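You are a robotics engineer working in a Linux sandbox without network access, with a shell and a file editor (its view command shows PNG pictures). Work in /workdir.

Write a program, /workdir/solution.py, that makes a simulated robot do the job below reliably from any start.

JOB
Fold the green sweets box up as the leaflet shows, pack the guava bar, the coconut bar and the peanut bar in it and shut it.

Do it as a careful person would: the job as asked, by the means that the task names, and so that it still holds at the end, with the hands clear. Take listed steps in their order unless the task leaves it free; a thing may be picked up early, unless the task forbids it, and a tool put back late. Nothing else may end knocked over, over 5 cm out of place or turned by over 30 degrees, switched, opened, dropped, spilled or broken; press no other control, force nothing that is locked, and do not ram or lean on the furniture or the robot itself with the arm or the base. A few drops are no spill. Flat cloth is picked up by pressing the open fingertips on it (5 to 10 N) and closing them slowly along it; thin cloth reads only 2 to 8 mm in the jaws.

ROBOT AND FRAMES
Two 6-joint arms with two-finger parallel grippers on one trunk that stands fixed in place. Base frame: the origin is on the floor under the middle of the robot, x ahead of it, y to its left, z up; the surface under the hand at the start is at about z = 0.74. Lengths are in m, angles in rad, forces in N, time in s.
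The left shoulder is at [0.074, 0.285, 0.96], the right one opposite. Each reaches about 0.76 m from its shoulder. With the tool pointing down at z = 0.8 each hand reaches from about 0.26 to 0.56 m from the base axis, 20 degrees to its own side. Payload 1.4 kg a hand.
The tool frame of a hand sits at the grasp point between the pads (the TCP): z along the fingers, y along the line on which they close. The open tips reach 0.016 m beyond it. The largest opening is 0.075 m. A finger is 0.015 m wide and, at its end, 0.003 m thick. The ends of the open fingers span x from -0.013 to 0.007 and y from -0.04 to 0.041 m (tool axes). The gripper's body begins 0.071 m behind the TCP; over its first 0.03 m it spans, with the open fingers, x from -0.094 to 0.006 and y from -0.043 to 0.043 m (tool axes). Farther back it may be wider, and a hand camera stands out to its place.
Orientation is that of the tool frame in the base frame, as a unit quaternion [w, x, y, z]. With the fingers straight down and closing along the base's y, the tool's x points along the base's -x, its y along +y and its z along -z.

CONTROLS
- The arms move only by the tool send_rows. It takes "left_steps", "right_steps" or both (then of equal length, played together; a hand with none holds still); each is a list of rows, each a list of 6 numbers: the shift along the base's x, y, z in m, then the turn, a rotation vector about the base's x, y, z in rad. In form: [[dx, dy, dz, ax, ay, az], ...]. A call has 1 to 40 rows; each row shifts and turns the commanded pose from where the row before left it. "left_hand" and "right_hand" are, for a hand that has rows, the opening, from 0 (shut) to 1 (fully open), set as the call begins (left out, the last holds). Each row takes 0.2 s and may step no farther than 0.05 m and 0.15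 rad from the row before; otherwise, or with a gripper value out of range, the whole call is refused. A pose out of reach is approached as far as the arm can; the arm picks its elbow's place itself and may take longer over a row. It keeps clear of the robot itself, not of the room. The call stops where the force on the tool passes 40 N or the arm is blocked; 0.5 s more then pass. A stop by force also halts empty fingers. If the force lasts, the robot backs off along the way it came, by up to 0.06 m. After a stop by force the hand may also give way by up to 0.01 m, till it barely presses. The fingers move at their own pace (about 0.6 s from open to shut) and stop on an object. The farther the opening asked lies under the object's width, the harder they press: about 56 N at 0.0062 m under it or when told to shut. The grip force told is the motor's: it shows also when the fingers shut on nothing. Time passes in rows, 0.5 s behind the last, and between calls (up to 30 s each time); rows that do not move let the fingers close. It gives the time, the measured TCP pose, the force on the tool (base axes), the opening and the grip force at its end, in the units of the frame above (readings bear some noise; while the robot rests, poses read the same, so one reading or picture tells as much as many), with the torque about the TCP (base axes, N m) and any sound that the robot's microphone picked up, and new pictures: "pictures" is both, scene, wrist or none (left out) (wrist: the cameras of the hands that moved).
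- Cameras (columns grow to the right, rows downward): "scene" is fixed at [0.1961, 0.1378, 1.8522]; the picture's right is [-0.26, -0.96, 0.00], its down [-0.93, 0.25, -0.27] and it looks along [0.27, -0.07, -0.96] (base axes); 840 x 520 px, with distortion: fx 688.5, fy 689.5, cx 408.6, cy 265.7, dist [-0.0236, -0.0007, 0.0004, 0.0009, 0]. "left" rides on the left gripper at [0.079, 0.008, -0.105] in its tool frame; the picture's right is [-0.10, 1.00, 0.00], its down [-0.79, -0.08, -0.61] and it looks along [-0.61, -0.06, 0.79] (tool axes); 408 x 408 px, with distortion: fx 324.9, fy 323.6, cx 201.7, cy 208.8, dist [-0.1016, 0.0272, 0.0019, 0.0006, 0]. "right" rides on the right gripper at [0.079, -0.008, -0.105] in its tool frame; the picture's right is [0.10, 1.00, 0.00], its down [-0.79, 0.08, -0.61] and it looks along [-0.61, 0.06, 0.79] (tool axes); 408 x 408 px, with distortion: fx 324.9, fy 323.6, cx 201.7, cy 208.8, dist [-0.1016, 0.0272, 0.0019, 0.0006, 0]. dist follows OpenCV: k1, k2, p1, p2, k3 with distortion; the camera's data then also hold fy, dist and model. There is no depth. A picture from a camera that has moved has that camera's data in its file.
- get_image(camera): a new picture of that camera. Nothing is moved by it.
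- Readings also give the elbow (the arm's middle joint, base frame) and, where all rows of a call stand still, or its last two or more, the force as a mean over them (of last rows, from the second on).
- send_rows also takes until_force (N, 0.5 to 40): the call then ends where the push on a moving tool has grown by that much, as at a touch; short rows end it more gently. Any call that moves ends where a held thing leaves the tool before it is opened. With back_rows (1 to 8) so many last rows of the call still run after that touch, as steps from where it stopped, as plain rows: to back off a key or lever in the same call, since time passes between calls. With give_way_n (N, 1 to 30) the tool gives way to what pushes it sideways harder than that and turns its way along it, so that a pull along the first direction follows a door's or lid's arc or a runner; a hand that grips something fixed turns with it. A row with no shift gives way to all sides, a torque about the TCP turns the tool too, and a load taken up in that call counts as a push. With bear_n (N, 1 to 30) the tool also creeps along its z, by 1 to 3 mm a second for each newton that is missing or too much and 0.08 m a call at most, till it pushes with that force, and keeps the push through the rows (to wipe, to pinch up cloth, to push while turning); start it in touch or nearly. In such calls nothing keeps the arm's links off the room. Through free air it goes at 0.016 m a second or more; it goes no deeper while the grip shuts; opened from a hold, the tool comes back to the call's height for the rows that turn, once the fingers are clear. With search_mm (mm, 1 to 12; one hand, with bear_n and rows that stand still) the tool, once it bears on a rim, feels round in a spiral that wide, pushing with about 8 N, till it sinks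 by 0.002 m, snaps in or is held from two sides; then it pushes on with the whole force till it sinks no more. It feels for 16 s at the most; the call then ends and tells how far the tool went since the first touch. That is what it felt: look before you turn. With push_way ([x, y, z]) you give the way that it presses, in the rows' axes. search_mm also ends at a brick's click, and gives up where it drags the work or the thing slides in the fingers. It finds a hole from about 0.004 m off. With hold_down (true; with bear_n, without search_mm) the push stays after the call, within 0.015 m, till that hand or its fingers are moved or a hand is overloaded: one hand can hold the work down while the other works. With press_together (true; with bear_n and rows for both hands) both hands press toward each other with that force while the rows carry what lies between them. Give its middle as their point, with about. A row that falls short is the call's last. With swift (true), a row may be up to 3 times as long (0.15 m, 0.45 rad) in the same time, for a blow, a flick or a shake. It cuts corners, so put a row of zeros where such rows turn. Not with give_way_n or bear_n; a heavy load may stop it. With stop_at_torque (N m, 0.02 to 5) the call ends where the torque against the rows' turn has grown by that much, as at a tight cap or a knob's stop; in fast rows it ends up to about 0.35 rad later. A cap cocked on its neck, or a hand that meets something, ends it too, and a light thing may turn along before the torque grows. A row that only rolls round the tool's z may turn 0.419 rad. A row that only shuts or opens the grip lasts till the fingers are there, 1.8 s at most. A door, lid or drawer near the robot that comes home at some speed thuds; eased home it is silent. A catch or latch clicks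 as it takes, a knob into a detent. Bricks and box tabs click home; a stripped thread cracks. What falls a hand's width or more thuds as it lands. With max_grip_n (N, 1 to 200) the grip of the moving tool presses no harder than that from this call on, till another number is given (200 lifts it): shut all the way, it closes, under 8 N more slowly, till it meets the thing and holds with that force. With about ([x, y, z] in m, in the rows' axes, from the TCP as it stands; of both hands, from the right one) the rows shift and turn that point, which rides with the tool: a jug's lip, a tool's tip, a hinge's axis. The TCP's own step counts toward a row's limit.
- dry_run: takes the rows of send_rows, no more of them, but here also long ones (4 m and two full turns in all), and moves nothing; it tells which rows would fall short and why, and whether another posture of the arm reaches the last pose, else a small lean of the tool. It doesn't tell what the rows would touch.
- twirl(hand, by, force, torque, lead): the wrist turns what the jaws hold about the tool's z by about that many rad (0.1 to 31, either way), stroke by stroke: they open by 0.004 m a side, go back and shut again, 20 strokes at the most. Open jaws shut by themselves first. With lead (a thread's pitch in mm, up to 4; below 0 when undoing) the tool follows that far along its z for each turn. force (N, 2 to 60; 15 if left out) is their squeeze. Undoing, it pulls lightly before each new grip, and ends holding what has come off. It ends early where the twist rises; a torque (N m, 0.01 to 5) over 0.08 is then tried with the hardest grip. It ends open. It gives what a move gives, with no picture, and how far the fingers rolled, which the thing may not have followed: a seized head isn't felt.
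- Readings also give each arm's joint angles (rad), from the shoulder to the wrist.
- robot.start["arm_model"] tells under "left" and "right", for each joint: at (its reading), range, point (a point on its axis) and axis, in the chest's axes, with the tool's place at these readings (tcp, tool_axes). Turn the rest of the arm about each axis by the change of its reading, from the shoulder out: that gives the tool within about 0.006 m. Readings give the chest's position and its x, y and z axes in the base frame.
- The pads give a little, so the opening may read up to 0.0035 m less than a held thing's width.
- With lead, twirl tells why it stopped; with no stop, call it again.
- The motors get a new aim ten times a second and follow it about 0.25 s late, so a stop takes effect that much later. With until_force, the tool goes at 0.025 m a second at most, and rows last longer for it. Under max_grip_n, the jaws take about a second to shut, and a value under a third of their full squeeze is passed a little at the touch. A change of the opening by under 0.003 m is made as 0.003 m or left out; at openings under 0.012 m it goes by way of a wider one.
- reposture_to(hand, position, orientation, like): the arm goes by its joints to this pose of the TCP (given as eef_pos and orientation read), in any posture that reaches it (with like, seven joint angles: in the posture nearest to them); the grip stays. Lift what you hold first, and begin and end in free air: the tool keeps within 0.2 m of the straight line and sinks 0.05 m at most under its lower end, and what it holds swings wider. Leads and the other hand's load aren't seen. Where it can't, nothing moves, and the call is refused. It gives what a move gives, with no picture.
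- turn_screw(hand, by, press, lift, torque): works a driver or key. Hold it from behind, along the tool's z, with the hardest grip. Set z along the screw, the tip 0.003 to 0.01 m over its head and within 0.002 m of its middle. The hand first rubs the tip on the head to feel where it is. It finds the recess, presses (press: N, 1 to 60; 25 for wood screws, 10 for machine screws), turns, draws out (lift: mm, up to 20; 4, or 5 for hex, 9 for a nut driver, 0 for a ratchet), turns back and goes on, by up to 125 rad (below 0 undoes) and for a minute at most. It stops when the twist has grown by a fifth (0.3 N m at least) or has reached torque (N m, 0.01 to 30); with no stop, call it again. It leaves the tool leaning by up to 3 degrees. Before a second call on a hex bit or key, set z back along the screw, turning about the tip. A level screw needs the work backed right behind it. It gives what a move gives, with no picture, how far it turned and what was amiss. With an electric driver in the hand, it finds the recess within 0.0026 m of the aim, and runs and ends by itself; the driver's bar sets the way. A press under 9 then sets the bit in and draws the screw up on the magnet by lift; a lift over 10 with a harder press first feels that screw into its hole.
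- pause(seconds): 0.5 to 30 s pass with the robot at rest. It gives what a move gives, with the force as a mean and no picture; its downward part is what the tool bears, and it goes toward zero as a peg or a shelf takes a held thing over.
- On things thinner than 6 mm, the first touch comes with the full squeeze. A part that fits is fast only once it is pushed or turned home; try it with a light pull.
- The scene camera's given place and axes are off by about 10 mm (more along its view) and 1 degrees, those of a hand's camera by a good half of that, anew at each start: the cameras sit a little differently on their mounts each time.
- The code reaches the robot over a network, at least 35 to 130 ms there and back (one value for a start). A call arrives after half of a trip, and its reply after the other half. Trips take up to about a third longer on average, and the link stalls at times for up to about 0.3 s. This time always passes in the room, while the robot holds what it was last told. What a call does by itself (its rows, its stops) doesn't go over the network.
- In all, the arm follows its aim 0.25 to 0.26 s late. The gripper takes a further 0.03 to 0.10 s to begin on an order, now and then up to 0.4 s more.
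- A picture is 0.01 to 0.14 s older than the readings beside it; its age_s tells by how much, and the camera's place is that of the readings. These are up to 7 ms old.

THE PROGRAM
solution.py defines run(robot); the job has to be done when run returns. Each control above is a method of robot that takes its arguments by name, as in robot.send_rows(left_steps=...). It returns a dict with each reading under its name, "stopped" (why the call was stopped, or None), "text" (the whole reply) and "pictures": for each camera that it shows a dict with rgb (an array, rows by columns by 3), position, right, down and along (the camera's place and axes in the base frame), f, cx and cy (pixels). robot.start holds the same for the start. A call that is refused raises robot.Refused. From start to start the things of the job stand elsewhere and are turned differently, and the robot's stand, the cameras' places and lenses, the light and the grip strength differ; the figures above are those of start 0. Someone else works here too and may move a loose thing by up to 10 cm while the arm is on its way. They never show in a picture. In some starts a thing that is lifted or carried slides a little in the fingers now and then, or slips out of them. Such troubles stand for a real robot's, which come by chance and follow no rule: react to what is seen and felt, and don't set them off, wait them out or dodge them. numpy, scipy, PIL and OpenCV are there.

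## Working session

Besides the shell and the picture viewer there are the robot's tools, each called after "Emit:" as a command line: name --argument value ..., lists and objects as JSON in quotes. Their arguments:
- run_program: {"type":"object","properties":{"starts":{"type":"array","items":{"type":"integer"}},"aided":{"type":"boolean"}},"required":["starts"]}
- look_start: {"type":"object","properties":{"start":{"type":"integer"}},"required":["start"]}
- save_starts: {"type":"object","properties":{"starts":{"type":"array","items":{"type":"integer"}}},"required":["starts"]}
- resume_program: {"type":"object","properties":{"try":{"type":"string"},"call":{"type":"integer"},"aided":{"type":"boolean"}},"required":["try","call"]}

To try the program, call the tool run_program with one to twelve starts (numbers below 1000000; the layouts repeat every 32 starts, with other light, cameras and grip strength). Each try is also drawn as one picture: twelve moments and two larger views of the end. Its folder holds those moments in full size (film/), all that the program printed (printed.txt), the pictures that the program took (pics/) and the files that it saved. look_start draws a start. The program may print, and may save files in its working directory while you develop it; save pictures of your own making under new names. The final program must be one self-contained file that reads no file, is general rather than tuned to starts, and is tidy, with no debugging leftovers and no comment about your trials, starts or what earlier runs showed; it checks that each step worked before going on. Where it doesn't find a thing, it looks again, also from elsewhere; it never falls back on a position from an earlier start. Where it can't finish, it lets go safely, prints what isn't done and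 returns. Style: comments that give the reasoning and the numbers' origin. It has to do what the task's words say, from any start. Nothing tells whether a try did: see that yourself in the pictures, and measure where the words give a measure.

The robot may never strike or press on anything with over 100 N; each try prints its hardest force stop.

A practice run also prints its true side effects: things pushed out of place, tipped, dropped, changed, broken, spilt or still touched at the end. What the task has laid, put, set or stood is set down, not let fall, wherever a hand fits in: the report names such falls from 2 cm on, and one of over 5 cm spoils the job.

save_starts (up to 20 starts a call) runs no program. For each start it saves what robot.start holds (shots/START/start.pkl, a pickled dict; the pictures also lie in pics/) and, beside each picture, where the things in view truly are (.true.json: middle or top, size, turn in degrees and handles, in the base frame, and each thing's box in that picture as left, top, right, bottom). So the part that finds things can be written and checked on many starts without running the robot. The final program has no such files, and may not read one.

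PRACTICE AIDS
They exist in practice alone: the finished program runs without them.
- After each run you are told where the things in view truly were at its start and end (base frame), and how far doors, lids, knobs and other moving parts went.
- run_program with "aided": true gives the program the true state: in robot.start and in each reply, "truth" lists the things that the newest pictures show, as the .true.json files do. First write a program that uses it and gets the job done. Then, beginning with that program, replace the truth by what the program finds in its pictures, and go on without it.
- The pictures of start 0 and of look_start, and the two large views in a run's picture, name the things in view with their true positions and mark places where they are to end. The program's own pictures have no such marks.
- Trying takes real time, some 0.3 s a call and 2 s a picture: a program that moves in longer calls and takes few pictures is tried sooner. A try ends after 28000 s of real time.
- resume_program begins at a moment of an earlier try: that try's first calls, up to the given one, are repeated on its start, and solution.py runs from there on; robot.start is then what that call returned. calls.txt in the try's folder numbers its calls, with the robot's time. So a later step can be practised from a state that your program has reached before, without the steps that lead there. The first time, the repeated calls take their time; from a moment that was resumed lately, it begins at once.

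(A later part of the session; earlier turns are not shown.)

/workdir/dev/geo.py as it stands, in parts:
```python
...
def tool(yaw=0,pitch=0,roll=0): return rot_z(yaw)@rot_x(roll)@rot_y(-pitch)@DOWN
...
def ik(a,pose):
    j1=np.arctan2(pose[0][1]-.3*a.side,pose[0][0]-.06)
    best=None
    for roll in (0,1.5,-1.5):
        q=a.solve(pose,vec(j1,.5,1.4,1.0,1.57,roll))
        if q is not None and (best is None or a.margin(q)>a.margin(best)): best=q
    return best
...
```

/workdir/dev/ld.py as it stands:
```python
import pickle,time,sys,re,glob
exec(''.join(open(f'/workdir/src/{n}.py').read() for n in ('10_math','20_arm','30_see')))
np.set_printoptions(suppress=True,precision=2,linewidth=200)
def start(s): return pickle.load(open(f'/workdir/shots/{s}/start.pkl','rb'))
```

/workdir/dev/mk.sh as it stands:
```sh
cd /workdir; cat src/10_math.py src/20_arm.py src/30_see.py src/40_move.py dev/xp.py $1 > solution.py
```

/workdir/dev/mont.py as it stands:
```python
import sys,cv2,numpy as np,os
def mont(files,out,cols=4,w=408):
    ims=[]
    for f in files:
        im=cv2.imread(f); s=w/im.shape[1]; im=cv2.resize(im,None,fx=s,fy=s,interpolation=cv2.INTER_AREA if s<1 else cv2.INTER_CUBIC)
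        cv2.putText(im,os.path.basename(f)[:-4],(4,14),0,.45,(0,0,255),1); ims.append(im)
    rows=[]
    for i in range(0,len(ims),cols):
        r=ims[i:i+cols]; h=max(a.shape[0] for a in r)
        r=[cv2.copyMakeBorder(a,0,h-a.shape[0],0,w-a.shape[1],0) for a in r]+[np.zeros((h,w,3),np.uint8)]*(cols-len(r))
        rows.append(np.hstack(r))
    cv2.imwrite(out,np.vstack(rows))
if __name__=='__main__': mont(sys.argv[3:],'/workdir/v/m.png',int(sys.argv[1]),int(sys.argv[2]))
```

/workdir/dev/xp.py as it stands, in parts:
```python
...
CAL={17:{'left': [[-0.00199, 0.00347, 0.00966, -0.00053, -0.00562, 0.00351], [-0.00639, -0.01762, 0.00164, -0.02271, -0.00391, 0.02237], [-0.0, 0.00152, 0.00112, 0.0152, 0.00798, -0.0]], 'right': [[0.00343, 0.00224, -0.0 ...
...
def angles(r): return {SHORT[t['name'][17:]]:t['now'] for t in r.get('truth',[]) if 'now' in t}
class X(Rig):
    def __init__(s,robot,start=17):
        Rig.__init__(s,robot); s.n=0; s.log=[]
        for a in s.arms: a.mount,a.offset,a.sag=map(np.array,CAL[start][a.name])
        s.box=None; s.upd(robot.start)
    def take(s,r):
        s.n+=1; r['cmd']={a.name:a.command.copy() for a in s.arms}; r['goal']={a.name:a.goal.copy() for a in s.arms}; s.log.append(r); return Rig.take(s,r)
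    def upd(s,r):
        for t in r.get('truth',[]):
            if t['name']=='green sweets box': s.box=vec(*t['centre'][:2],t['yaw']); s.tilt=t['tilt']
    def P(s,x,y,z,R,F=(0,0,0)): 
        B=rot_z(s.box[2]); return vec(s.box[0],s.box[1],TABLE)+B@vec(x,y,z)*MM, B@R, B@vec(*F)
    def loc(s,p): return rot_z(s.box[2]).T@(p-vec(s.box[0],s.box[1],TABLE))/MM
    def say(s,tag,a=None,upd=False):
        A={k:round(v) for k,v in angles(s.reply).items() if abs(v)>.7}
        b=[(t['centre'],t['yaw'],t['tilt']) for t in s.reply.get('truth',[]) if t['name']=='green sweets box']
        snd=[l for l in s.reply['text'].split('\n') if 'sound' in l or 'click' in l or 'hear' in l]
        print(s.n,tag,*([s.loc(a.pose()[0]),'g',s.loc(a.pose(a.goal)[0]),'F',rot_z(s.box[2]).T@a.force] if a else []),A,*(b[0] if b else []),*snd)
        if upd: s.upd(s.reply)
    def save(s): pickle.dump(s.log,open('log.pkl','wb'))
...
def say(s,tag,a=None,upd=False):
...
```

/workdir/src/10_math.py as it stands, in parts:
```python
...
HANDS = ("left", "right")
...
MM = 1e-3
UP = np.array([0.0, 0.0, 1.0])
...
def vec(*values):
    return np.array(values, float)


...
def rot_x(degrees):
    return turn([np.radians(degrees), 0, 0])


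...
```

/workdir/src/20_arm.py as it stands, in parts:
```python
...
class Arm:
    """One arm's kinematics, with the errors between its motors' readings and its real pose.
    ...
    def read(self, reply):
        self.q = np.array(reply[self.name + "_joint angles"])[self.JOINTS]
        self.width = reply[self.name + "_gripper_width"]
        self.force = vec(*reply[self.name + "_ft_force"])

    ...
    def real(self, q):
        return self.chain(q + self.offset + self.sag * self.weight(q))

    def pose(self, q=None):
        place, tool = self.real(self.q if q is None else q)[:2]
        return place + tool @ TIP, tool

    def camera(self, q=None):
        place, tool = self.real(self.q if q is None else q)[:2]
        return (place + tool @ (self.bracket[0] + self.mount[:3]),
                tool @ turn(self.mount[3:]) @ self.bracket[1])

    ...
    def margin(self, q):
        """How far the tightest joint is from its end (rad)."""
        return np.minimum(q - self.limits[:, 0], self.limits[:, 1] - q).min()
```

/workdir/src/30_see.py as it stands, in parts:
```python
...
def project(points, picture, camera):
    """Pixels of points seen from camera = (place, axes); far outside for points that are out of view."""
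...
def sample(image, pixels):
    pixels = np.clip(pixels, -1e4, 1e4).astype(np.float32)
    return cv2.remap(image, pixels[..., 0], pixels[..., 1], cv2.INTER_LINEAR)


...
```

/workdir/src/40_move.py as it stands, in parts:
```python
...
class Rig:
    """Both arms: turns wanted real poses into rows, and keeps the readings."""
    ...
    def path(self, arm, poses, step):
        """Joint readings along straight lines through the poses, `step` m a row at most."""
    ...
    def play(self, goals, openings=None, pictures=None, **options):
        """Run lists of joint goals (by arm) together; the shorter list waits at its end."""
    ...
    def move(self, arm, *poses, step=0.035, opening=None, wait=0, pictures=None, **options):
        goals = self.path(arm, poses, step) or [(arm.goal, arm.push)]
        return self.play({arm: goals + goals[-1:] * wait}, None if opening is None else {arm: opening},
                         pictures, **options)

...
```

Emit:
run_program --starts '[17]' --aided true

```text
start 17: the program ran to its end; ended at 34 s after 17 calls; force stops 0; side effects: db box is still touched; picture: runs/014_start17/film.png
truly, at the start (base frame, m): green sweets box middle [0.395, -0.019, 0.741], turned -77.0 degrees; guava bar middle [0.415, 0.344, 0.748], turned -132.0 degrees; green sweets box inside top [0.399, -0.018, 0.743], turned -77.0 degrees; coconut bar middle [0.385, -0.31, 0.748], turned 76.0 degrees; peanut bar middle [0.527, 0.275, 0.748], turned -89.0 degrees; green sweets box front wall middle [0.31, -0.039, 0.741], turned to 0.0 degrees (shut 90.0, open 0.0); green sweets box right front ear middle [0.335, -0.141, 0.741], turned to -0.0 degrees (shut 90.0, open 0.0); green sweets box left front ear middle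 [0.287, 0.063, 0.741], turned to -0.0 degrees (shut 90.0, open 0.0); green sweets box right outer wall middle [0.421, -0.131, 0.741], turned to -0.0 degrees (shut 90.0, open 0.0); green sweets box right wall top middle [0.429, -0.165, 0.741], turned to 0.0 degrees (shut 90.0, open 0.0); green sweets box left outer wall middle [0.369, 0.093, 0.741], turned to -0.0 degrees (shut 90.0, open 0.0); green sweets box right inner wall middle [0.437, -0.199, 0.741], turned to 0.0 degrees (shut 90.0, open 0.0); green sweets box left wall top middle [0.361, 0.127, 0.741], turned to 0.0 degrees (shut 90.0, open 0.0); green sweets box back wall middle [0.481, 0.001, 0.741], turned to -0.0 degrees (shut 90.0, open 0.0); green sweets box right back ear middle [0.503, -0.102, 0.741], turned to 0.0 degrees (shut 90.0, open 0.0); green sweets box left inner wall middle [0.354, 0.16, 0.741], turned to 0.0 degrees (shut 90.0, open 0.0)
truly, at the end (base frame, m): green sweets box middle [0.395, -0.019, 0.741], turned -77.0 degrees; guava bar middle [0.415, 0.344, 0.748], turned -132.0 degrees; green sweets box inside top [0.399, -0.018, 0.743], turned -77.0 degrees; coconut bar middle [0.385, -0.31, 0.748], turned 76.0 degrees; peanut bar middle [0.527, 0.275, 0.748], turned -89.0 degrees; green sweets box back wall middle [0.481, 0.001, 0.741], turned to 0.0 degrees (shut 90.0, open 0.0); green sweets box right outer wall middle [0.421, -0.131, 0.741], turned to 0.0 degrees (shut 90.0, open 0.0); green sweets box right back ear middle [0.503, -0.102, 0.742], turned to 0.0 degrees (shut 90.0, open 0.0); green sweets box front wall middle [0.31, -0.039, 0.741], turned to 0.0 degrees (shut 90.0, open 0.0); green sweets box left outer wall middle [0.369, 0.093, 0.741], turned to 0.0 degrees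 (shut 90.0, open 0.0); green sweets box right wall top middle [0.429, -0.165, 0.742], turned to -0.0 degrees (shut 90.0, open 0.0); green sweets box right front ear middle [0.334, -0.141, 0.742], turned to 0.0 degrees (shut 90.0, open 0.0); green sweets box lid middle [0.565, 0.02, 0.742], turned to -0.0 degrees (shut 90.0, open 0.0); green sweets box left front ear middle [0.287, 0.063, 0.742], turned to -0.0 degrees (shut 90.0, open 0.0); green sweets box left wall top middle [0.361, 0.127, 0.742], turned to -0.0 degrees (shut 90.0, open 0.0); green sweets box right inner wall middle [0.437, -0.199, 0.742], turned to -0.0 degrees (shut 90.0, open 0.0)
truly, parts that move: green sweets box front wall turns from 90 (shut) to 0 (open) degrees: 0 at the start, 0 to 0 on the way, 0 at the end; green sweets box right front ear turns from 90 (shut) to 0 (open) degrees: -0 at the start, -0 to -0 on the way, 0 at the end; green sweets box left front ear turns from 90 (shut) to 0 (open) degrees: -0 at the start, -0 to -0 on the way, -0 at the end; green sweets box right outer wall turns from 90 (shut) to 0 (open) degrees: -0 at the start, -0 to -0 on the way, 0 at the end; green sweets box right wall top turns from 90 (shut) to 0 (open) degrees: 0 at the start, 0 to 0 on the way, -0 at the end; green sweets box left outer wall turns from 90 (shut) to 0 (open) degrees: -0 at the start, -0 to -0 on the way, 0 at the end; green sweets box right inner wall turns from 90 (shut) to 0 (open) degrees: 0 at the start, 0 to 0 on the way, -0 at the end; green sweets box left wall top turns from 90 (shut) to 0 (open) degrees: 0 at the start, 0 to 0 on the way, -0 at the end
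4 hold 23,23,-1 g 25,25,1 F -2,1,22  
6 down 28,-135,1 g 25,-130,-2 F 2,-2,10  
7 pre 14,-54,21 g 25,-122,-1 F 0,0,1  
8 t10 15,-54,32 g 25,-121,11 F -1,0,-1  
9 t20 19,-58,37 g 25,-119,21 F 0,-0,-1  
10 t30 22,-61,42 g 25,-114,31 F -0,-0,-2  
11 t40 26,-63,46 g 25,-108,40 F -0,0,-0  
12 t50 30,-64,51 g 25,-100,48 F 0,-0,-1  
13 t60 33,-69,51 g 25,-91,54 F 1,-1,-1  
14 unl 29,-91,51 g 25,-91,54 F -1,2,-1  
15 off 27,-151,79 g 25,-150,80 F 0,3,-1  
17 later
```

```bash
cd /workdir && cat > dev/e5.py <<'EOF'
def lift(x,a,hinge,out,Lw,H,N,tmax,step,holdpose,tag):
    o=x.left if a is x.right else x.right
    hinge,out=vec(*hinge,0),vec(*out,0)
    def at(t,N=N,down=0,gap=0,dz=0):
        c,s=np.cos(np.radians(t)),np.sin(np.radians(t)); d=out*c+UP*s
        return x.P(*(hinge+d*Lw+out*(3+gap)+UP*dz),H,-N*d-down*UP)
    x.move(a,at(0,0,0,5,30)); x.move(a,at(0,0,0,4,4),at(0,0,3,4,0),step=.005); x.say(tag+'down',a)
    g={o:x.path(o,[x.P(*holdpose,out*N*.5-18*UP)],.005),a:x.path(a,[at(0,3,3,2),at(0,N,3),at(0,N,3),at(0,N,1)],.005)}
    x.play(g); x.say('pre',a)
    x.move(a,*[at(t) for t in np.arange(step,tmax+1,step)],step=.04,pictures='wrist'); x.say('up',a)
    g={o:x.path(o,[x.P(*holdpose,-14*UP)],.005),a:x.path(a,[at(tmax,0),at(tmax,0,0,40,20)],.02)}
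    x.play(g,pictures='wrist'); x.say('off',a)
def exp(x):
    L,R=x.left,x.right
    x.move(L,x.P(-150,0,220,tool(70,10)),opening=0); x.move(R,x.P(100,-130,120,tool(30,0)),opening=0)
    HL=tool(70,0,-30)
    X0=25
    x.move(L,x.P(X0,25,30,HL)); x.move(L,x.P(X0,25,1,HL),x.P(X0,25,1,HL,(0,0,-18)),step=.006); x.say('hold',L)
    lift(x,R,(X0,-56.6),(0,-1),62.8,tool(15,0,3),7,60,6,(X0,25,1,HL),'F')
    x.move(R,x.P(230,-100,120,tool(90,0)))
    x.move(L,x.P(X0,25,1,HL),x.P(X0,25,20,HL),x.P(0,0,20,HL),step=.01); x.move(L,x.P(0,0,1,HL),x.P(0,0,1,HL,(0,0,-18)),step=.006); x.say('hold',L)
    lift(x,R,(149,0),(1,0),65.6,tool(90,0,0),7,72,6,(0,0,1,HL),'R')
    x.take(x.robot.pause(seconds=5)); x.move(R,pictures='both'); x.say('later')
EOF
sh dev/mk.sh dev/e5.py
```

```text
(no output)
```

Emit:
run_program --starts '[17]' --aided true

```text
start 17: the program ran to its end; ended at 44 s after 19 calls; force stops 0; side effects: db box is still touched; picture: runs/015_start17/film.png
truly, at the start (base frame, m): green sweets box middle [0.395, -0.019, 0.741], turned -77.0 degrees; guava bar middle [0.415, 0.344, 0.748], turned -132.0 degrees; green sweets box inside top [0.399, -0.018, 0.743], turned -77.0 degrees; coconut bar middle [0.385, -0.31, 0.748], turned 76.0 degrees; peanut bar middle [0.527, 0.275, 0.748], turned -89.0 degrees; green sweets box front wall middle [0.31, -0.039, 0.741], turned to 0.0 degrees (shut 90.0, open 0.0); green sweets box right front ear middle [0.335, -0.141, 0.741], turned to -0.0 degrees (shut 90.0, open 0.0); green sweets box left front ear middle [0.287, 0.063, 0.741], turned to -0.0 degrees (shut 90.0, open 0.0); green sweets box right outer wall middle [0.421, -0.131, 0.741], turned to -0.0 degrees (shut 90.0, open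 0.0); green sweets box right wall top middle [0.429, -0.165, 0.741], turned to 0.0 degrees (shut 90.0, open 0.0); green sweets box left outer wall middle [0.369, 0.093, 0.741], turned to -0.0 degrees (shut 90.0, open 0.0); green sweets box right inner wall middle [0.437, -0.199, 0.741], turned to 0.0 degrees (shut 90.0, open 0.0); green sweets box left wall top middle [0.361, 0.127, 0.741], turned to 0.0 degrees (shut 90.0, open 0.0); green sweets box back wall middle [0.481, 0.001, 0.741], turned to -0.0 degrees (shut 90.0, open 0.0); green sweets box right back ear middle [0.503, -0.102, 0.741], turned to 0.0 degrees (shut 90.0, open 0.0); green sweets box left inner wall middle [0.354, 0.16, 0.741], turned to 0.0 degrees (shut 90.0, open 0.0)
truly, at the end (base frame, m): green sweets box middle [0.396, -0.019, 0.741], turned -77.0 degrees; guava bar middle [0.415, 0.344, 0.748], turned -132.0 degrees; green sweets box inside top [0.4, -0.018, 0.743], turned -77.0 degrees; coconut bar middle [0.385, -0.31, 0.748], turned 76.0 degrees; peanut bar middle [0.527, 0.275, 0.748], turned -89.0 degrees; green sweets box front wall middle [0.311, -0.039, 0.741], turned to 0.0 degrees (shut 90.0, open 0.0); green sweets box right inner wall middle [0.437, -0.197, 0.752], turned to 13.7 degrees (shut 90.0, open 0.0); green sweets box back wall middle [0.482, 0.001, 0.741], turned to 0.0 degrees (shut 90.0, open 0.0); green sweets box left outer wall middle [0.37, 0.093, 0.742], turned to 0.0 degrees (shut 90.0, open 0.0); green sweets box right wall top middle [0.43, -0.165, 0.742], turned to 5.5 degrees (shut 90.0, open 0.0); green sweets box right outer wall middle [0.422, -0.131, 0.741], turned to 0.0 degrees (shut 90.0, open 0.0); green sweets box left front ear middle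 [0.288, 0.064, 0.742], turned to 0.0 degrees (shut 90.0, open 0.0); green sweets box left wall top middle [0.362, 0.127, 0.742], turned to -0.0 degrees (shut 90.0, open 0.0); green sweets box right front ear middle [0.336, -0.141, 0.742], turned to 0.0 degrees (shut 90.0, open 0.0); green sweets box right back ear middle [0.504, -0.102, 0.742], turned to 0.0 degrees (shut 90.0, open 0.0); green sweets box left inner wall middle [0.355, 0.16, 0.742], turned to -0.0 degrees (shut 90.0, open 0.0)
truly, parts that move: green sweets box front wall turns from 90 (shut) to 0 (open) degrees: 0 at the start, 0 to 0 on the way, 0 at the end; green sweets box right front ear turns from 90 (shut) to 0 (open) degrees: -0 at the start, -0 to -0 on the way, 0 at the end; green sweets box left front ear turns from 90 (shut) to 0 (open) degrees: -0 at the start, -0 to -0 on the way, 0 at the end; green sweets box right outer wall turns from 90 (shut) to 0 (open) degrees: -0 at the start, -0 to 0.1 on the way, 0 at the end; green sweets box right wall top turns from 90 (shut) to 0 (open) degrees: 0 at the start, 0 to 21.6 on the way, 5.5 at the end; green sweets box left outer wall turns from 90 (shut) to 0 (open) degrees: -0 at the start, -0 to -0 on the way, 0 at the end; green sweets box right inner wall turns from 90 (shut) to 0 (open) degrees: 0 at the start, 0 to 36.9 on the way, 13.7 at the end; green sweets box left wall top turns from 90 (shut) to 0 (open) degrees: 0 at the start, 0 to 0 on the way, -0 at the end
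4 hold 24,23,-1 g 25,25,1 F -0,1,21  
6 Fdown 28,-131,0 g 25,-126,0 F 2,0,10  
7 pre 13,-64,18 g 25,-122,-0 F -1,0,1  
8 up 31,-71,51 g 25,-91,54 F 1,-3,0  
9 off 28,-129,74 g 25,-131,74 F -1,3,-1  
12 hold -3,-3,-1 g -0,-0,1 F -1,0,20  
14 Rdown 222,-1,-1 g 222,-0,-0 F -0,-3,5  
15 pre 215,-2,-1 g 218,-0,0 F 7,-2,3  
16 up 187,-2,54 g 172,-0,62 F 4,-1,1 RI37 RT22 
17 off 217,-1,82 g 212,-0,82 F -0,0,-0 RI14 RT6 
19 later RI14 RT6
```

```bash
cd /workdir && cat runs/015_start17/calls.txt | cut -c1-150 | tail -5; python - <<'EOF'
s=open('/workdir/dev/xp.py').read()
s=s.replace("""        Rig.__init__(s,robot); s.n=0; s.log=[]
""","""        now=robot.start; S0=pickle.load(open(f'/workdir/shots/{start}/start.pkl','rb'))
        s.robot=robot; s.left,s.right=s.arms=[Arm(h,S0) for h in HANDS]; s.reply=now; s.n=0; s.log=[]
        if RESUME:
            old=pickle.load(open(f'/workdir/runs/{RESUME[0]}/log.pkl','rb')); s.log=[{k:v for k,v in r.items() if k!='pictures'} for r in old[:RESUME[1]]]; s.n=RESUME[1]; r=s.log[-1]
            for a in s.arms:
                a.read(now); a.command=r['cmd'][a.name]; a.goal=r['goal'][a.name]; a.push=r.get('push',{}).get(a.name,np.zeros(3))
""")
s=s.replace("s.box=None; s.upd(robot.start)","""s.box=None; s.upd(robot.start if not RESUME else {'truth':__import__('json').load(open(f'/workdir/shots/{start}/pics/000_scene.true.json'))['things']})""")
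s=s.replace("s.log.append(r);","r['push']={a.name:a.push.copy() for a in s.arms}; s.log.append(r);")
s=s.replace("class X(Rig):","RESUME=None\nclass X(Rig):")
open('/workdir/dev/xp.py','w').write(s)
EOF
ls shots/17/pics
cat > dev/e6.py <<'EOF'
RESUME=('015_start17',19)
def exp(x):
    L,R=x.left,x.right
    HL=tool(70,0,-30); L.push=-14*UP
    x.move(L,x.P(0,0,1,HL),x.P(0,0,20,HL),x.P(-30,0,20,HL),step=.01); x.move(L,x.P(-30,0,1,HL),x.P(-30,0,1,HL,(0,0,-20)),step=.006); x.say('hold',L)
    H=tool(90,0,25)
    x.move(R,x.P(240,0,60,H),x.P(230,0,6,H),step=.02)
    x.move(R,x.P(200,0,7,H),x.P(190,0,25,H),x.P(170,0,40,H),step=.006,pictures='wrist'); x.say('p',R)
    for p in ((150,0,45),(130,0,45),(110,0,35),(100,0,20),(100,0,8)):
        x.move(R,x.P(*p,H),step=.008,pictures='wrist'); x.say('p',R)
        x.move(R,x.P(p[0]+30,0,p[2]+20,H),x.P(225,0,50,H),step=.015,pictures='wrist'); x.say('back',R)
        x.move(R,x.P(225,0,25,H),x.P(170,0,45,H),step=.015)
    x.move(R,x.P(110,0,35,H),x.P(100,0,8,H),step=.01,pictures='wrist'); x.say('p',R)
    x.take(x.robot.pause(seconds=20))
    x.move(R,x.P(130,0,40,H),x.P(225,0,50,H),step=.015,pictures='wrist'); x.say('back',R)
    x.take(x.robot.pause(seconds=20)); x.move(R,pictures='both'); x.say('later')
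EOF
sh dev/mk.sh dev/e6.py
```

```text
15 33.1 s send_rows
16 36.2 s send_rows
17 37.9 s send_rows
18 43.5 s pause
19 44.3 s send_rows
000_left.json
000_left.png
000_left.true.json
000_right.json
000_right.png
000_right.true.json
000_scene.json
000_scene.png
000_scene.true.json
```

Emit:
resume_program --try "015_start17" --call 19 --aided true

```text
start 17: the program ran to its end; ended at 134 s after 24 calls; force stops 0; side effects: db box is still touched; picture: runs/016_start17/film.png
truly, at the start (base frame, m): green sweets box middle [0.395, -0.019, 0.741], turned -77.0 degrees; guava bar middle [0.415, 0.344, 0.748], turned -132.0 degrees; green sweets box inside top [0.399, -0.018, 0.743], turned -77.0 degrees; coconut bar middle [0.385, -0.31, 0.748], turned 76.0 degrees; peanut bar middle [0.527, 0.275, 0.748], turned -89.0 degrees; green sweets box front wall middle [0.31, -0.039, 0.741], turned to 0.0 degrees (shut 90.0, open 0.0); green sweets box right front ear middle [0.335, -0.141, 0.741], turned to -0.0 degrees (shut 90.0, open 0.0); green sweets box left front ear middle [0.287, 0.063, 0.741], turned to -0.0 degrees (shut 90.0, open 0.0); green sweets box right outer wall middle [0.421, -0.131, 0.741], turned to -0.0 degrees (shut 90.0, open 0.0); green sweets box right wall top middle [0.429, -0.165, 0.741], turned to 0.0 degrees (shut 90.0, open 0.0); green sweets box left outer wall middle [0.369, 0.093, 0.741], turned to -0.0 degrees (shut 90.0, open 0.0); green sweets box right inner wall middle [0.437, -0.199, 0.741], turned to 0.0 degrees (shut 90.0, open 0.0); green sweets box left wall top middle [0.361, 0.127, 0.741], turned to 0.0 degrees (shut 90.0, open 0.0); green sweets box back wall middle [0.481, 0.001, 0.741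], turned to -0.0 degrees (shut 90.0, open 0.0); green sweets box right back ear middle [0.503, -0.102, 0.741], turned to 0.0 degrees (shut 90.0, open 0.0); green sweets box left inner wall middle [0.354, 0.16, 0.741], turned to 0.0 degrees (shut 90.0, open 0.0)
truly, at the end (base frame, m): green sweets box middle [0.396, -0.019, 0.741], turned -77.0 degrees; guava bar middle [0.415, 0.344, 0.748], turned -132.0 degrees; green sweets box inside top [0.4, -0.018, 0.743], turned -77.0 degrees; coconut bar middle [0.385, -0.31, 0.748], turned 76.0 degrees; peanut bar middle [0.527, 0.275, 0.748], turned -89.0 degrees; green sweets box left outer wall middle [0.37, 0.093, 0.742], turned to 0.0 degrees (shut 90.0, open 0.0); green sweets box right inner wall middle [0.429, -0.162, 0.773], turned to 92.6 degrees (shut 90.0, open 0.0); green sweets box front wall middle [0.311, -0.039, 0.742], turned to 0.0 degrees (shut 90.0, open 0.0); green sweets box back wall middle [0.482, 0.001, 0.741], turned to 0.0 degrees (shut 90.0, open 0.0); green sweets box right wall top middle [0.43, -0.165, 0.742], turned to 9.1 degrees (shut 90.0, open 0.0); green sweets box left front ear middle [0.288, 0.064, 0.742], turned to 0.0 degrees (shut 90.0, open 0.0); green sweets box left back ear middle [0.457, 0.103, 0.742], turned to 0.0 degrees (shut 90.0, open 0.0); green sweets box right outer wall middle [0.422, -0.131, 0.741], turned to 0.0 degrees (shut 90.0, open 0.0); green sweets box left inner wall middle [0.355, 0.16, 0.742], turned to -0.0 degrees (shut 90.0, open 0.0); green sweets box right front ear middle [0.335, -0.141, 0.742], turned to 0.0 degrees (shut 90.0, open 0.0); green sweets box right back ear middle [0.504, -0.102, 0.742], turned to 0.0 degrees (shut 90.0, open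 0.0)
truly, parts that move: green sweets box front wall turns from 90 (shut) to 0 (open) degrees: 0 at the start, 0 to 0 on the way, 0 at the end; green sweets box right front ear turns from 90 (shut) to 0 (open) degrees: -0 at the start, -0 to -0 on the way, 0 at the end; green sweets box left front ear turns from 90 (shut) to 0 (open) degrees: -0 at the start, -0 to -0 on the way, 0 at the end; green sweets box right outer wall turns from 90 (shut) to 0 (open) degrees: -0 at the start, -0 to 8.8 on the way, 0 at the end; green sweets box right wall top turns from 90 (shut) to 0 (open) degrees: 0 at the start, 0 to 21.7 on the way, 9.1 at the end; green sweets box left outer wall turns from 90 (shut) to 0 (open) degrees: -0 at the start, -0 to -0 on the way, 0 at the end; green sweets box right inner wall turns from 90 (shut) to 0 (open) degrees: 0 at the start, 0 to 154.2 on the way, 92.6 at the end; green sweets box left wall top turns from 90 (shut) to 0 (open) degrees: 0 at the start, 0 to 0 on the way, -0 at the end
21 hold -34,-1,-0 g -30,-0,1 F 1,-1,21 RI14 RT6 
23 p 179,-3,41 g 170,-0,40 F 3,3,1 RI42 RT22 
24 p 159,-2,44 g 150,-0,45 F 3,2,0 RI57 RO6 RT21 
25 back 227,-1,47 g 225,-0,50 F -1,-1,0 RI26 RT8 
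27 p 137,-1,43 g 130,-0,45 F 4,4,-1 RI91 RO9 RT22 
28 back 228,-0,48 g 225,-0,50 F -2,-3,1 RI44 RT9 
30 p 116,-0,34 g 110,-0,35 F 2,2,-1 RI125 RO6 RT18 
31 back 225,0,49 g 225,-0,50 F -2,-4,0 RI63 RT9 
33 p 104,-3,20 g 100,-0,20 F 2,-1,1 RI146 RT17 
34 back 225,1,49 g 225,-0,50 F -1,-5,0 RI75 RT9 
36 p 104,0,10 g 100,-0,8 F 1,0,3 RI154 RT20 
37 back 225,-0,50 g 225,-0,50 F 0,1,-0 RI82 RT9 
39 p 103,-1,12 g 100,-0,8 F 2,1,2 RI154 RT18 
41 back 225,2,50 g 225,-0,50 F -0,-3,1 RI93 RT9 
43 later RI93 RT9
```

```bash
cd /workdir && tail -3 runs/016_start17/calls.txt | cut -c1-150; cat > dev/e6.py <<'EOF'
RESUME=('016_start17',43)
def exp(x):
    L,R=x.left,x.right
    H=tool(90,0,25)
    for T in (30,60,120):
        x.move(R,x.P(170,0,45,H),x.P(110,0,35,H),x.P(100,0,8,H),step=.015,pictures='wrist'); x.say('p',R)
        for i in range(T//30): x.take(x.robot.pause(seconds=30))
        x.move(R,x.P(130,0,40,H),x.P(190,0,50,H),step=.015,pictures='wrist'); x.say(f'back {T}',R)
    H=tool(90,0,0)
    x.move(R,x.P(190,0,100,H),x.P(110,0,100,H),x.P(105,0,40,H),step=.02)
    for p in ((160,0,40),(185,0,25),(195,0,6)):
        x.move(R,x.P(*p,H),step=.01,pictures='wrist'); x.say('rev',R)
        x.move(R,x.P(150,0,40,H),x.P(110,0,40,H),step=.015,pictures='wrist'); x.say('back',R)
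EOF
sh dev/mk.sh dev/e6.py
```

```text
41 113.0 s send_rows
42 133.6 s pause
43 134.4 s send_rows
```

Emit:
resume_program --try "016_start17" --call 43 --aided true

```text
start 17: the program ran to its end; ended at 379 s after 20 calls; force stops 0; side effects: db box is still touched; picture: runs/017_start17/film.png
truly, at the start (base frame, m): green sweets box middle [0.395, -0.019, 0.741], turned -77.0 degrees; guava bar middle [0.415, 0.344, 0.748], turned -132.0 degrees; green sweets box inside top [0.399, -0.018, 0.743], turned -77.0 degrees; coconut bar middle [0.385, -0.31, 0.748], turned 76.0 degrees; peanut bar middle [0.527, 0.275, 0.748], turned -89.0 degrees; green sweets box front wall middle [0.31, -0.039, 0.741], turned to 0.0 degrees (shut 90.0, open 0.0); green sweets box right front ear middle [0.335, -0.141, 0.741], turned to -0.0 degrees (shut 90.0, open 0.0); green sweets box left front ear middle [0.287, 0.063, 0.741], turned to -0.0 degrees (shut 90.0, open 0.0); green sweets box right outer wall middle [0.421, -0.131, 0.741], turned to -0.0 degrees (shut 90.0, open 0.0); green sweets box right wall top middle [0.429, -0.165, 0.741], turned to 0.0 degrees (shut 90.0, open 0.0); green sweets box left outer wall middle [0.369, 0.093, 0.741], turned to -0.0 degrees (shut 90.0, open 0.0); green sweets box right inner wall middle [0.437, -0.199, 0.741], turned to 0.0 degrees (shut 90.0, open 0.0); green sweets box left wall top middle [0.361, 0.127, 0.741], turned to 0.0 degrees (shut 90.0, open 0.0); green sweets box back wall middle [0.481, 0.001, 0.741], turned to -0.0 degrees (shut 90.0, open 0.0); green sweets box right back ear middle [0.503, -0.102, 0.741], turned to 0.0 degrees (shut 90.0, open 0.0); green sweets box left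 inner wall middle [0.354, 0.16, 0.741], turned to 0.0 degrees (shut 90.0, open 0.0)
truly, at the end (base frame, m): green sweets box middle [0.396, -0.019, 0.741], turned -77.0 degrees; guava bar middle [0.415, 0.344, 0.748], turned -132.0 degrees; green sweets box inside top [0.4, -0.018, 0.743], turned -77.0 degrees; coconut bar middle [0.385, -0.31, 0.748], turned 76.0 degrees; peanut bar middle [0.527, 0.275, 0.748], turned -89.0 degrees; green sweets box right outer wall middle [0.422, -0.131, 0.741], turned to -0.0 degrees (shut 90.0, open 0.0); green sweets box right wall top middle [0.43, -0.165, 0.742], turned to 7.5 degrees (shut 90.0, open 0.0); green sweets box right inner wall middle [0.436, -0.191, 0.762], turned to 31.9 degrees (shut 90.0, open 0.0); green sweets box left outer wall middle [0.37, 0.093, 0.742], turned to 0.0 degrees (shut 90.0, open 0.0); green sweets box front wall middle [0.311, -0.039, 0.742], turned to 0.0 degrees (shut 90.0, open 0.0); green sweets box right front ear middle [0.335, -0.141, 0.742], turned to 0.0 degrees (shut 90.0, open 0.0); green sweets box back wall middle [0.482, 0.001, 0.741], turned to 0.0 degrees (shut 90.0, open 0.0); green sweets box left front ear middle [0.288, 0.064, 0.742], turned to 0.0 degrees (shut 90.0, open 0.0); green sweets box right back ear middle [0.504, -0.102, 0.742], turned to 0.0 degrees (shut 90.0, open 0.0); green sweets box left back ear middle [0.457, 0.103, 0.742], turned to 0.0 degrees (shut 90.0, open 0.0); green sweets box left inner wall middle [0.355, 0.161, 0.742], turned to -0.0 degrees (shut 90.0, open 0.0)
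truly, parts that move: green sweets box front wall turns from 90 (shut) to 0 (open) degrees: 0 at the start, 0 to 0 on the way, 0 at the end; green sweets box right front ear turns from 90 (shut) to 0 (open) degrees: -0 at the start, -0 to -0 on the way, 0 at the end; green sweets box left front ear turns from 90 (shut) to 0 (open) degrees: -0 at the start, -0 to -0 on the way, 0 at the end; green sweets box right outer wall turns from 90 (shut) to 0 (open) degrees: -0 at the start, -0 to 8.8 on the way, -0 at the end; green sweets box right wall top turns from 90 (shut) to 0 (open) degrees: 0 at the start, 0 to 23.7 on the way, 7.5 at the end; green sweets box left outer wall turns from 90 (shut) to 0 (open) degrees: -0 at the start, -0 to -0 on the way, 0 at the end; green sweets box right inner wall turns from 90 (shut) to 0 (open) degrees: 0 at the start, 0 to 154.3 on the way, 31.9 at the end; green sweets box left wall top turns from 90 (shut) to 0 (open) degrees: 0 at the start, 0 to 0 on the way, -0 at the end
44 p 102,-0,11 g 100,-0,8 F 2,-1,2 RI154 RT19 
46 back 30 189,1,51 g 190,-0,50 F 1,-3,0 RI93 RT9 
47 p 103,0,10 g 100,-0,8 F 2,1,2 RI154 RT20 
50 back 60 188,1,53 g 190,-0,50 F -1,-4,0 RI93 RT10 
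51 p 101,-1,10 g 100,-0,8 F 1,-1,3 RI154 RT20 
56 back 120 190,0,52 g 190,-0,50 F -0,-2,0 RI93 RT11 
58 rev 162,-1,39 g 160,-0,40 F -1,3,-1 RI69 RT8 
59 back 111,-1,40 g 110,-0,40 F 1,-4,0 RI74 RT8 
60 rev 183,-2,25 g 185,-0,25 F -1,1,0 RI34 RT4 
61 back 111,-2,41 g 110,-0,40 F 1,-3,1 RI63 RT8 
62 rev 191,-1,7 g 195,-0,6 F -0,1,1 RI4 RT3 
63 back 112,2,41 g 110,-0,40 F 1,-2,0 RI32 RT8
```

```bash
cd /workdir && cat > dev/e6.py <<'EOF'
RESUME=('015_start17',4)
def exp(x):
    L,R=x.left,x.right
    for X0,H in ((25,tool(15,0,3)),(40,tool(90,0,10))):
        x.move(R,x.P(X0,-126,30,H)); x.move(R,x.P(X0,-126,4,H),x.P(X0,-126,0,H,(0,0,-2)),step=.005,pictures='wrist'); x.say('down',R)
        for N in (1,2,3,4,5,6,7):
            x.move(R,x.P(X0,-124,0,H,(0,N,-2)),pictures='wrist' if N in (3,5) else None); x.say(f'N{N}',R)
            if x.loc(R.pose()[0])[1]>-112: break
        x.move(R,x.P(X0,-126,0,H),x.P(X0,-130,30,H),step=.01)
EOF
sh dev/mk.sh dev/e6.py
```

```text
(no output)
```

Emit:
resume_program --try "015_start17" --call 4 --aided true

```text
start 17: the program ran to its end; ended at 35 s after 20 calls; force stops 0; side effects: db box is still touched; picture: runs/018_start17/film.png
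truly, at the start (base frame, m): green sweets box middle [0.395, -0.019, 0.741], turned -77.0 degrees; guava bar middle [0.415, 0.344, 0.748], turned -132.0 degrees; green sweets box inside top [0.399, -0.018, 0.743], turned -77.0 degrees; coconut bar middle [0.385, -0.31, 0.748], turned 76.0 degrees; peanut bar middle [0.527, 0.275, 0.748], turned -89.0 degrees; green sweets box front wall middle [0.31, -0.039, 0.741], turned to 0.0 degrees (shut 90.0, open 0.0); green sweets box right front ear middle [0.335, -0.141, 0.741], turned to -0.0 degrees (shut 90.0, open 0.0); green sweets box left front ear middle [0.287, 0.063, 0.741], turned to -0.0 degrees (shut 90.0, open 0.0); green sweets box right outer wall middle [0.421, -0.131, 0.741], turned to -0.0 degrees (shut 90.0, open 0.0); green sweets box right wall top middle [0.429, -0.165, 0.741], turned to 0.0 degrees (shut 90.0, open 0.0); green sweets box left outer wall middle [0.369, 0.093, 0.741], turned to -0.0 degrees (shut 90.0, open 0.0); green sweets box right inner wall middle [0.437, -0.199, 0.741], turned to 0.0 degrees (shut 90.0, open 0.0); green sweets box left wall top middle [0.361, 0.127, 0.741], turned to 0.0 degrees (shut 90.0, open 0.0); green sweets box back wall middle [0.481, 0.001, 0.741], turned to -0.0 degrees (shut 90.0, open 0.0); green sweets box right back ear middle [0.503, -0.102, 0.741], turned to 0.0 degrees (shut 90.0, open 0.0); green sweets box left inner wall middle [0.354, 0.16, 0.741], turned to 0.0 degrees (shut 90.0, open 0.0)
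truly, at the end (base frame, m): green sweets box middle [0.395, -0.019, 0.741], turned -77.0 degrees; guava bar middle [0.415, 0.344, 0.748], turned -132.0 degrees; green sweets box inside top [0.399, -0.018, 0.743], turned -77.0 degrees; coconut bar middle [0.385, -0.31, 0.748], turned 76.0 degrees; peanut bar middle [0.527, 0.275, 0.748], turned -89.0 degrees; green sweets box back wall middle [0.481, 0.001, 0.741], turned to 0.0 degrees (shut 90.0, open 0.0); green sweets box front wall middle [0.31, -0.039, 0.741], turned to 0.0 degrees (shut 90.0, open 0.0); green sweets box right front ear middle [0.335, -0.141, 0.741], turned to 0.0 degrees (shut 90.0, open 0.0); green sweets box right outer wall middle [0.421, -0.131, 0.741], turned to 0.0 degrees (shut 90.0, open 0.0); green sweets box right back ear middle [0.503, -0.102, 0.741], turned to 0.0 degrees (shut 90.0, open 0.0); green sweets box left outer wall middle [0.369, 0.093, 0.741], turned to 0.0 degrees (shut 90.0, open 0.0); green sweets box left back ear middle [0.456, 0.103, 0.742], turned to 0.0 degrees (shut 90.0, open 0.0); green sweets box right wall top middle [0.429, -0.165, 0.742], turned to -0.0 degrees (shut 90.0, open 0.0); green sweets box lid middle [0.565, 0.02, 0.742], turned to -0.0 degrees (shut 90.0, open 0.0); green sweets box left front ear middle [0.287, 0.063, 0.742], turned to -0.0 degrees (shut 90.0, open 0.0); green sweets box left wall top middle [0.361, 0.127, 0.742], turned to -0.0 degrees (shut 90.0, open 0.0)
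truly, parts that move: green sweets box front wall turns from 90 (shut) to 0 (open) degrees: 0 at the start, 0 to 0 on the way, 0 at the end; green sweets box right front ear turns from 90 (shut) to 0 (open) degrees: -0 at the start, -0 to -0 on the way, 0 at the end; green sweets box left front ear turns from 90 (shut) to 0 (open) degrees: -0 at the start, -0 to -0 on the way, -0 at the end; green sweets box right outer wall turns from 90 (shut) to 0 (open) degrees: -0 at the start, -0 to -0 on the way, 0 at the end; green sweets box right wall top turns from 90 (shut) to 0 (open) degrees: 0 at the start, 0 to 0 on the way, -0 at the end; green sweets box left outer wall turns from 90 (shut) to 0 (open) degrees: -0 at the start, -0 to -0 on the way, 0 at the end; green sweets box right inner wall turns from 90 (shut) to 0 (open) degrees: 0 at the start, 0 to 0 on the way, -0 at the end; green sweets box left wall top turns from 90 (shut) to 0 (open) degrees: 0 at the start, 0 to 0 on the way, -0 at the end
6 down 28,-129,1 g 25,-126,0 F 1,1,9  
7 N1 29,-128,1 g 25,-124,-0 F 1,-4,7  
8 N2 29,-128,1 g 25,-124,-0 F 3,-4,6  
9 N3 29,-128,1 g 25,-124,-0 F 1,-6,6  
10 N4 28,-127,1 g 25,-124,-0 F 2,-6,6  
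11 N5 28,-126,1 g 25,-124,-0 F 1,-6,5  
12 N6 28,-125,1 g 25,-124,-0 F 0,-5,7  
13 N7 28,-122,1 g 25,-124,-0 F 2,-7,6  
16 down 42,-128,1 g 40,-126,-0 F 0,0,7  
17 N1 43,-127,1 g 40,-124,-0 F 2,-5,5  
18 N2 42,-127,1 g 40,-124,-0 F 0,-4,4  
19 N3 43,-126,1 g 40,-124,-0 F -0,-4,4  
20 N4 43,-125,0 g 40,-124,-0 F 1,-4,5  
21 N5 42,-125,1 g 40,-124,-0 F 1,-6,4  
22 N6 42,-119,1 g 40,-124,-0 F 1,-4,4  
23 N7 42,-118,1 g 40,-124,-0 F 1,-7,6
```

```bash
cd /workdir && cat > /tmp/a.py <<'EOF'
exec(open('/workdir/dev/geo.py').read())
# left camera looks at right hand
PL=(vec(.40,.10,.90),rot_x(-20)@tool(-90,20))
for y in (-90,-60,-120):
 for p in (10,25,40):
  PL=(vec(.40,.06,.87),tool(y,p)); q=ik(L,PL)
  if q is None: print(y,p,None); continue
  c=L.camera(q); print(y,p,L.margin(q).round(2),c[0],c[1][:,2])
EOF
python /tmp/a.py
```

```text
-90 10 0.51 [0.41 0.16 0.98] [-0.06 -0.74 -0.67]
-90 25 0.73 [0.41 0.18 0.95] [-0.06 -0.89 -0.46]
-90 40 0.91 [0.41 0.2  0.91] [-0.06 -0.98 -0.21]
-60 10 0.56 [0.36 0.15 0.98] [ 0.32 -0.67 -0.67]
-60 25 0.95 [0.35 0.17 0.95] [ 0.39 -0.8  -0.46]
-60 40 0.97 [0.34 0.18 0.91] [ 0.44 -0.87 -0.21]
-120 10 0.42 [0.46 0.14 0.98] [-0.42 -0.61 -0.67]
-120 25 0.41 [0.47 0.16 0.95] [-0.49 -0.74 -0.46]
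-120 40 0.35 [0.48 0.18 0.91] [-0.54 -0.82 -0.21]
```

```bash
cd /workdir && cat > dev/e6.py <<'EOF'
def exp(x):
    L,R=x.left,x.right
    x.move(L,(vec(.38,.20,.93),tool(-30,10)),opening=0.075); x.move(R,(vec(.38,-.22,.92),tool(0,10)),opening=0)
    x.move(L,(vec(.40,.06,.87),tool(-90,15)))
    for yaw,op in ((0,0),(45,0),(90,0),(90,.075),(-50,.075)):
        x.move(R,(vec(.39,-.09-.04*(yaw>60),.78),tool(yaw,0,0)),opening=op,wait=3)
        x.move(L,pictures='both')
EOF
sh dev/mk.sh dev/e6.py
```

```text
(no output)
```

Emit:
run_program --starts '[17]' --aided true

```text
start 17: the program ran to its end; ended at 23 s after 13 calls; force stops 0; side effects: none; picture: runs/019_start17/film.png
truly, at the start (base frame, m): green sweets box middle [0.395, -0.019, 0.741], turned -77.0 degrees; guava bar middle [0.415, 0.344, 0.748], turned -132.0 degrees; green sweets box inside top [0.399, -0.018, 0.743], turned -77.0 degrees; coconut bar middle [0.385, -0.31, 0.748], turned 76.0 degrees; peanut bar middle [0.527, 0.275, 0.748], turned -89.0 degrees; green sweets box front wall middle [0.31, -0.039, 0.741], turned to 0.0 degrees (shut 90.0, open 0.0); green sweets box right front ear middle [0.335, -0.141, 0.741], turned to -0.0 degrees (shut 90.0, open 0.0); green sweets box left front ear middle [0.287, 0.063, 0.741], turned to -0.0 degrees (shut 90.0, open 0.0); green sweets box right outer wall middle [0.421, -0.131, 0.741], turned to -0.0 degrees (shut 90.0, open 0.0); green sweets box right wall top middle [0.429, -0.165, 0.741], turned to 0.0 degrees (shut 90.0, open 0.0); green sweets box left outer wall middle [0.369, 0.093, 0.741], turned to -0.0 degrees (shut 90.0, open 0.0); green sweets box right inner wall middle [0.437, -0.199,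 0.741], turned to 0.0 degrees (shut 90.0, open 0.0); green sweets box left wall top middle [0.361, 0.127, 0.741], turned to 0.0 degrees (shut 90.0, open 0.0); green sweets box back wall middle [0.481, 0.001, 0.741], turned to -0.0 degrees (shut 90.0, open 0.0); green sweets box right back ear middle [0.503, -0.102, 0.741], turned to 0.0 degrees (shut 90.0, open 0.0); green sweets box left inner wall middle [0.354, 0.16, 0.741], turned to 0.0 degrees (shut 90.0, open 0.0)
truly, at the end (base frame, m): green sweets box middle [0.395, -0.019, 0.741], turned -77.0 degrees; guava bar middle [0.415, 0.344, 0.748], turned -132.0 degrees; green sweets box inside top [0.399, -0.018, 0.743], turned -77.0 degrees; coconut bar middle [0.385, -0.31, 0.748], turned 76.0 degrees; peanut bar middle [0.527, 0.275, 0.748], turned -89.0 degrees; green sweets box right outer wall middle [0.421, -0.131, 0.741], turned to -0.0 degrees (shut 90.0, open 0.0); green sweets box right front ear middle [0.335, -0.141, 0.741], turned to -0.0 degrees (shut 90.0, open 0.0); green sweets box front wall middle [0.31, -0.039, 0.741], turned to 0.0 degrees (shut 90.0, open 0.0); green sweets box right wall top middle [0.429, -0.165, 0.741], turned to 0.0 degrees (shut 90.0, open 0.0); green sweets box right inner wall middle [0.437, -0.199, 0.741], turned to 0.0 degrees (shut 90.0, open 0.0); green sweets box right back ear middle [0.503, -0.102, 0.741], turned to 0.0 degrees (shut 90.0, open 0.0); green sweets box back wall middle [0.481, 0.001, 0.741], turned to -0.0 degrees (shut 90.0, open 0.0); green sweets box left outer wall middle [0.369, 0.093, 0.741], turned to -0.0 degrees (shut 90.0, open 0.0); green sweets box left back ear middle [0.456, 0.103, 0.741], turned to 0.0 degrees (shut 90.0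, open 0.0); green sweets box left inner wall middle [0.354, 0.16, 0.741], turned to 0.0 degrees (shut 90.0, open 0.0); green sweets box left front ear middle [0.287, 0.063, 0.741], turned to -0.0 degrees (shut 90.0, open 0.0)
truly, parts that move: green sweets box front wall turns from 90 (shut) to 0 (open) degrees: 0 at the start, 0 to 0 on the way, 0 at the end; green sweets box right front ear turns from 90 (shut) to 0 (open) degrees: -0 at the start, -0 to -0 on the way, -0 at the end; green sweets box left front ear turns from 90 (shut) to 0 (open) degrees: -0 at the start, -0 to -0 on the way, -0 at the end; green sweets box right outer wall turns from 90 (shut) to 0 (open) degrees: -0 at the start, -0 to -0 on the way, -0 at the end; green sweets box right wall top turns from 90 (shut) to 0 (open) degrees: 0 at the start, 0 to 0 on the way, 0 at the end; green sweets box left outer wall turns from 90 (shut) to 0 (open) degrees: -0 at the start, -0 to -0 on the way, -0 at the end; green sweets box right inner wall turns from 90 (shut) to 0 (open) degrees: 0 at the start, 0 to 0 on the way, 0 at the end; green sweets box left wall top turns from 90 (shut) to 0 (open) degrees: 0 at the start, 0 to 0 on the way, 0 at the end
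stopped: None ['right hand out of reach, approached as far as the arm can: row 6 (row 6: the arm would meet the other arm; short by 0.0 m and 0.087 rad)']
stopped: None ['right hand out of reach, approached as far as the arm can: row 1 (row 1: the arm would meet the other arm; short by 0.004 m and 0.122 rad)']
stopped: None ['right hand out of reach, approached as far as the arm can: row 1 (row 1: the arm would meet the other arm; short by 0.003 m and 0.122 rad)']
```

```bash
cd /workdir && ls runs/019_start17/pics | head -30; python dev/mont.py 3 560 $(ls runs/019_start17/pics/*left.png | sed -n '2,3p;6p')
```

```text
000_left.json
000_left.png
000_right.json
000_right.png
000_scene.json
000_scene.png
006_left.json
006_left.png
006_scene.json
006_scene.png
008_left.json
008_left.png
008_scene.json
008_scene.png
010_left.json
010_left.png
010_scene.json
010_scene.png
012_left.json
012_left.png
012_scene.json
012_scene.png
014_left.json
014_left.png
014_scene.json
014_scene.png
```

View /workdir/v/m.png

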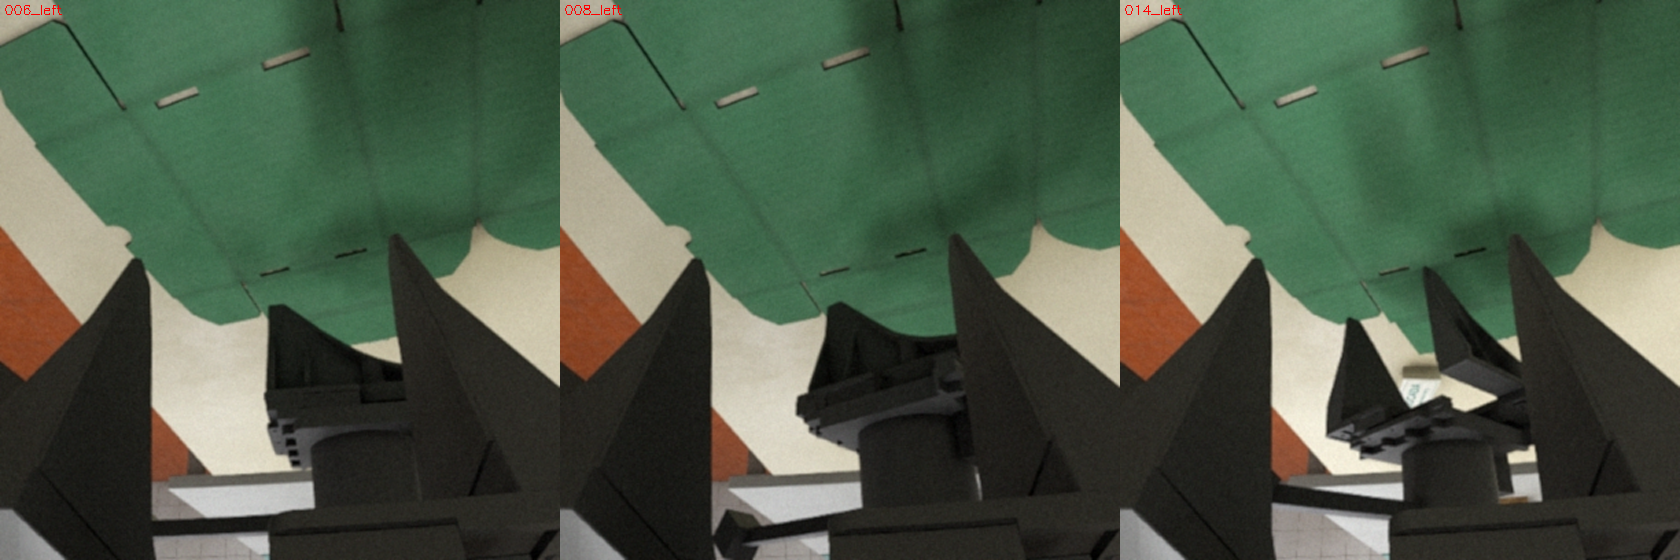

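```bash
cd /workdir && cat > /tmp/a.py <<'EOF'
exec(open('/workdir/dev/geo.py').read())
src=open('/workdir/dev/xp.py').read(); exec(src[src.index('CAL='):src.index('SHORT=')])
for a in (L,R): a.mount,a.offset,a.sag=map(np.array,CAL[17][a.name])
log=pickle.load(open('/workdir/runs/019_start17/log.pkl','rb'))
out=[]
for i in (4,):
    r=log[i]; L.read(r); R.read(r); pic=r['pictures']['left']; cam=L.camera(); p,Rm=R.real(R.q)[:2]
    print(Rm.T@(cam[0]-p), R.width)
    for yy in (0,):
        X,Z=np.meshgrid(np.arange(-110,110,.2),np.arange(-150,30,.2))
        pts=p+np.stack([X,0*X+yy,Z],-1)*MM@Rm.T
        im=sample(pic['rgb'],project(pts,pic,cam)); im=(255*(im/255.)**.5).astype(np.uint8)[...,::-1].copy()
        for v in range(-110,110,10): cv2.line(im,(int((v+110)*5),0),(int((v+110)*5),2000),(0,0,255) if v==0 else (255,200,0),1); cv2.putText(im,str(v),(int((v+110)*5),890),0,.35,(255,255,255))
        for v in range(-150,30,10): cv2.line(im,(0,int((v+150)*5)),(2000,int((v+150)*5)),(0,0,255) if v==0 else (255,200,0),1); cv2.putText(im,str(v),(0,int((v+150)*5)),0,.35,(255,255,255))
        out.append(im)
cv2.imwrite('/workdir/v/a.png',np.hstack(out))
EOF
python /tmp/a.py
```

```text
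[-0.02  0.25 -0.16] 0.0
```

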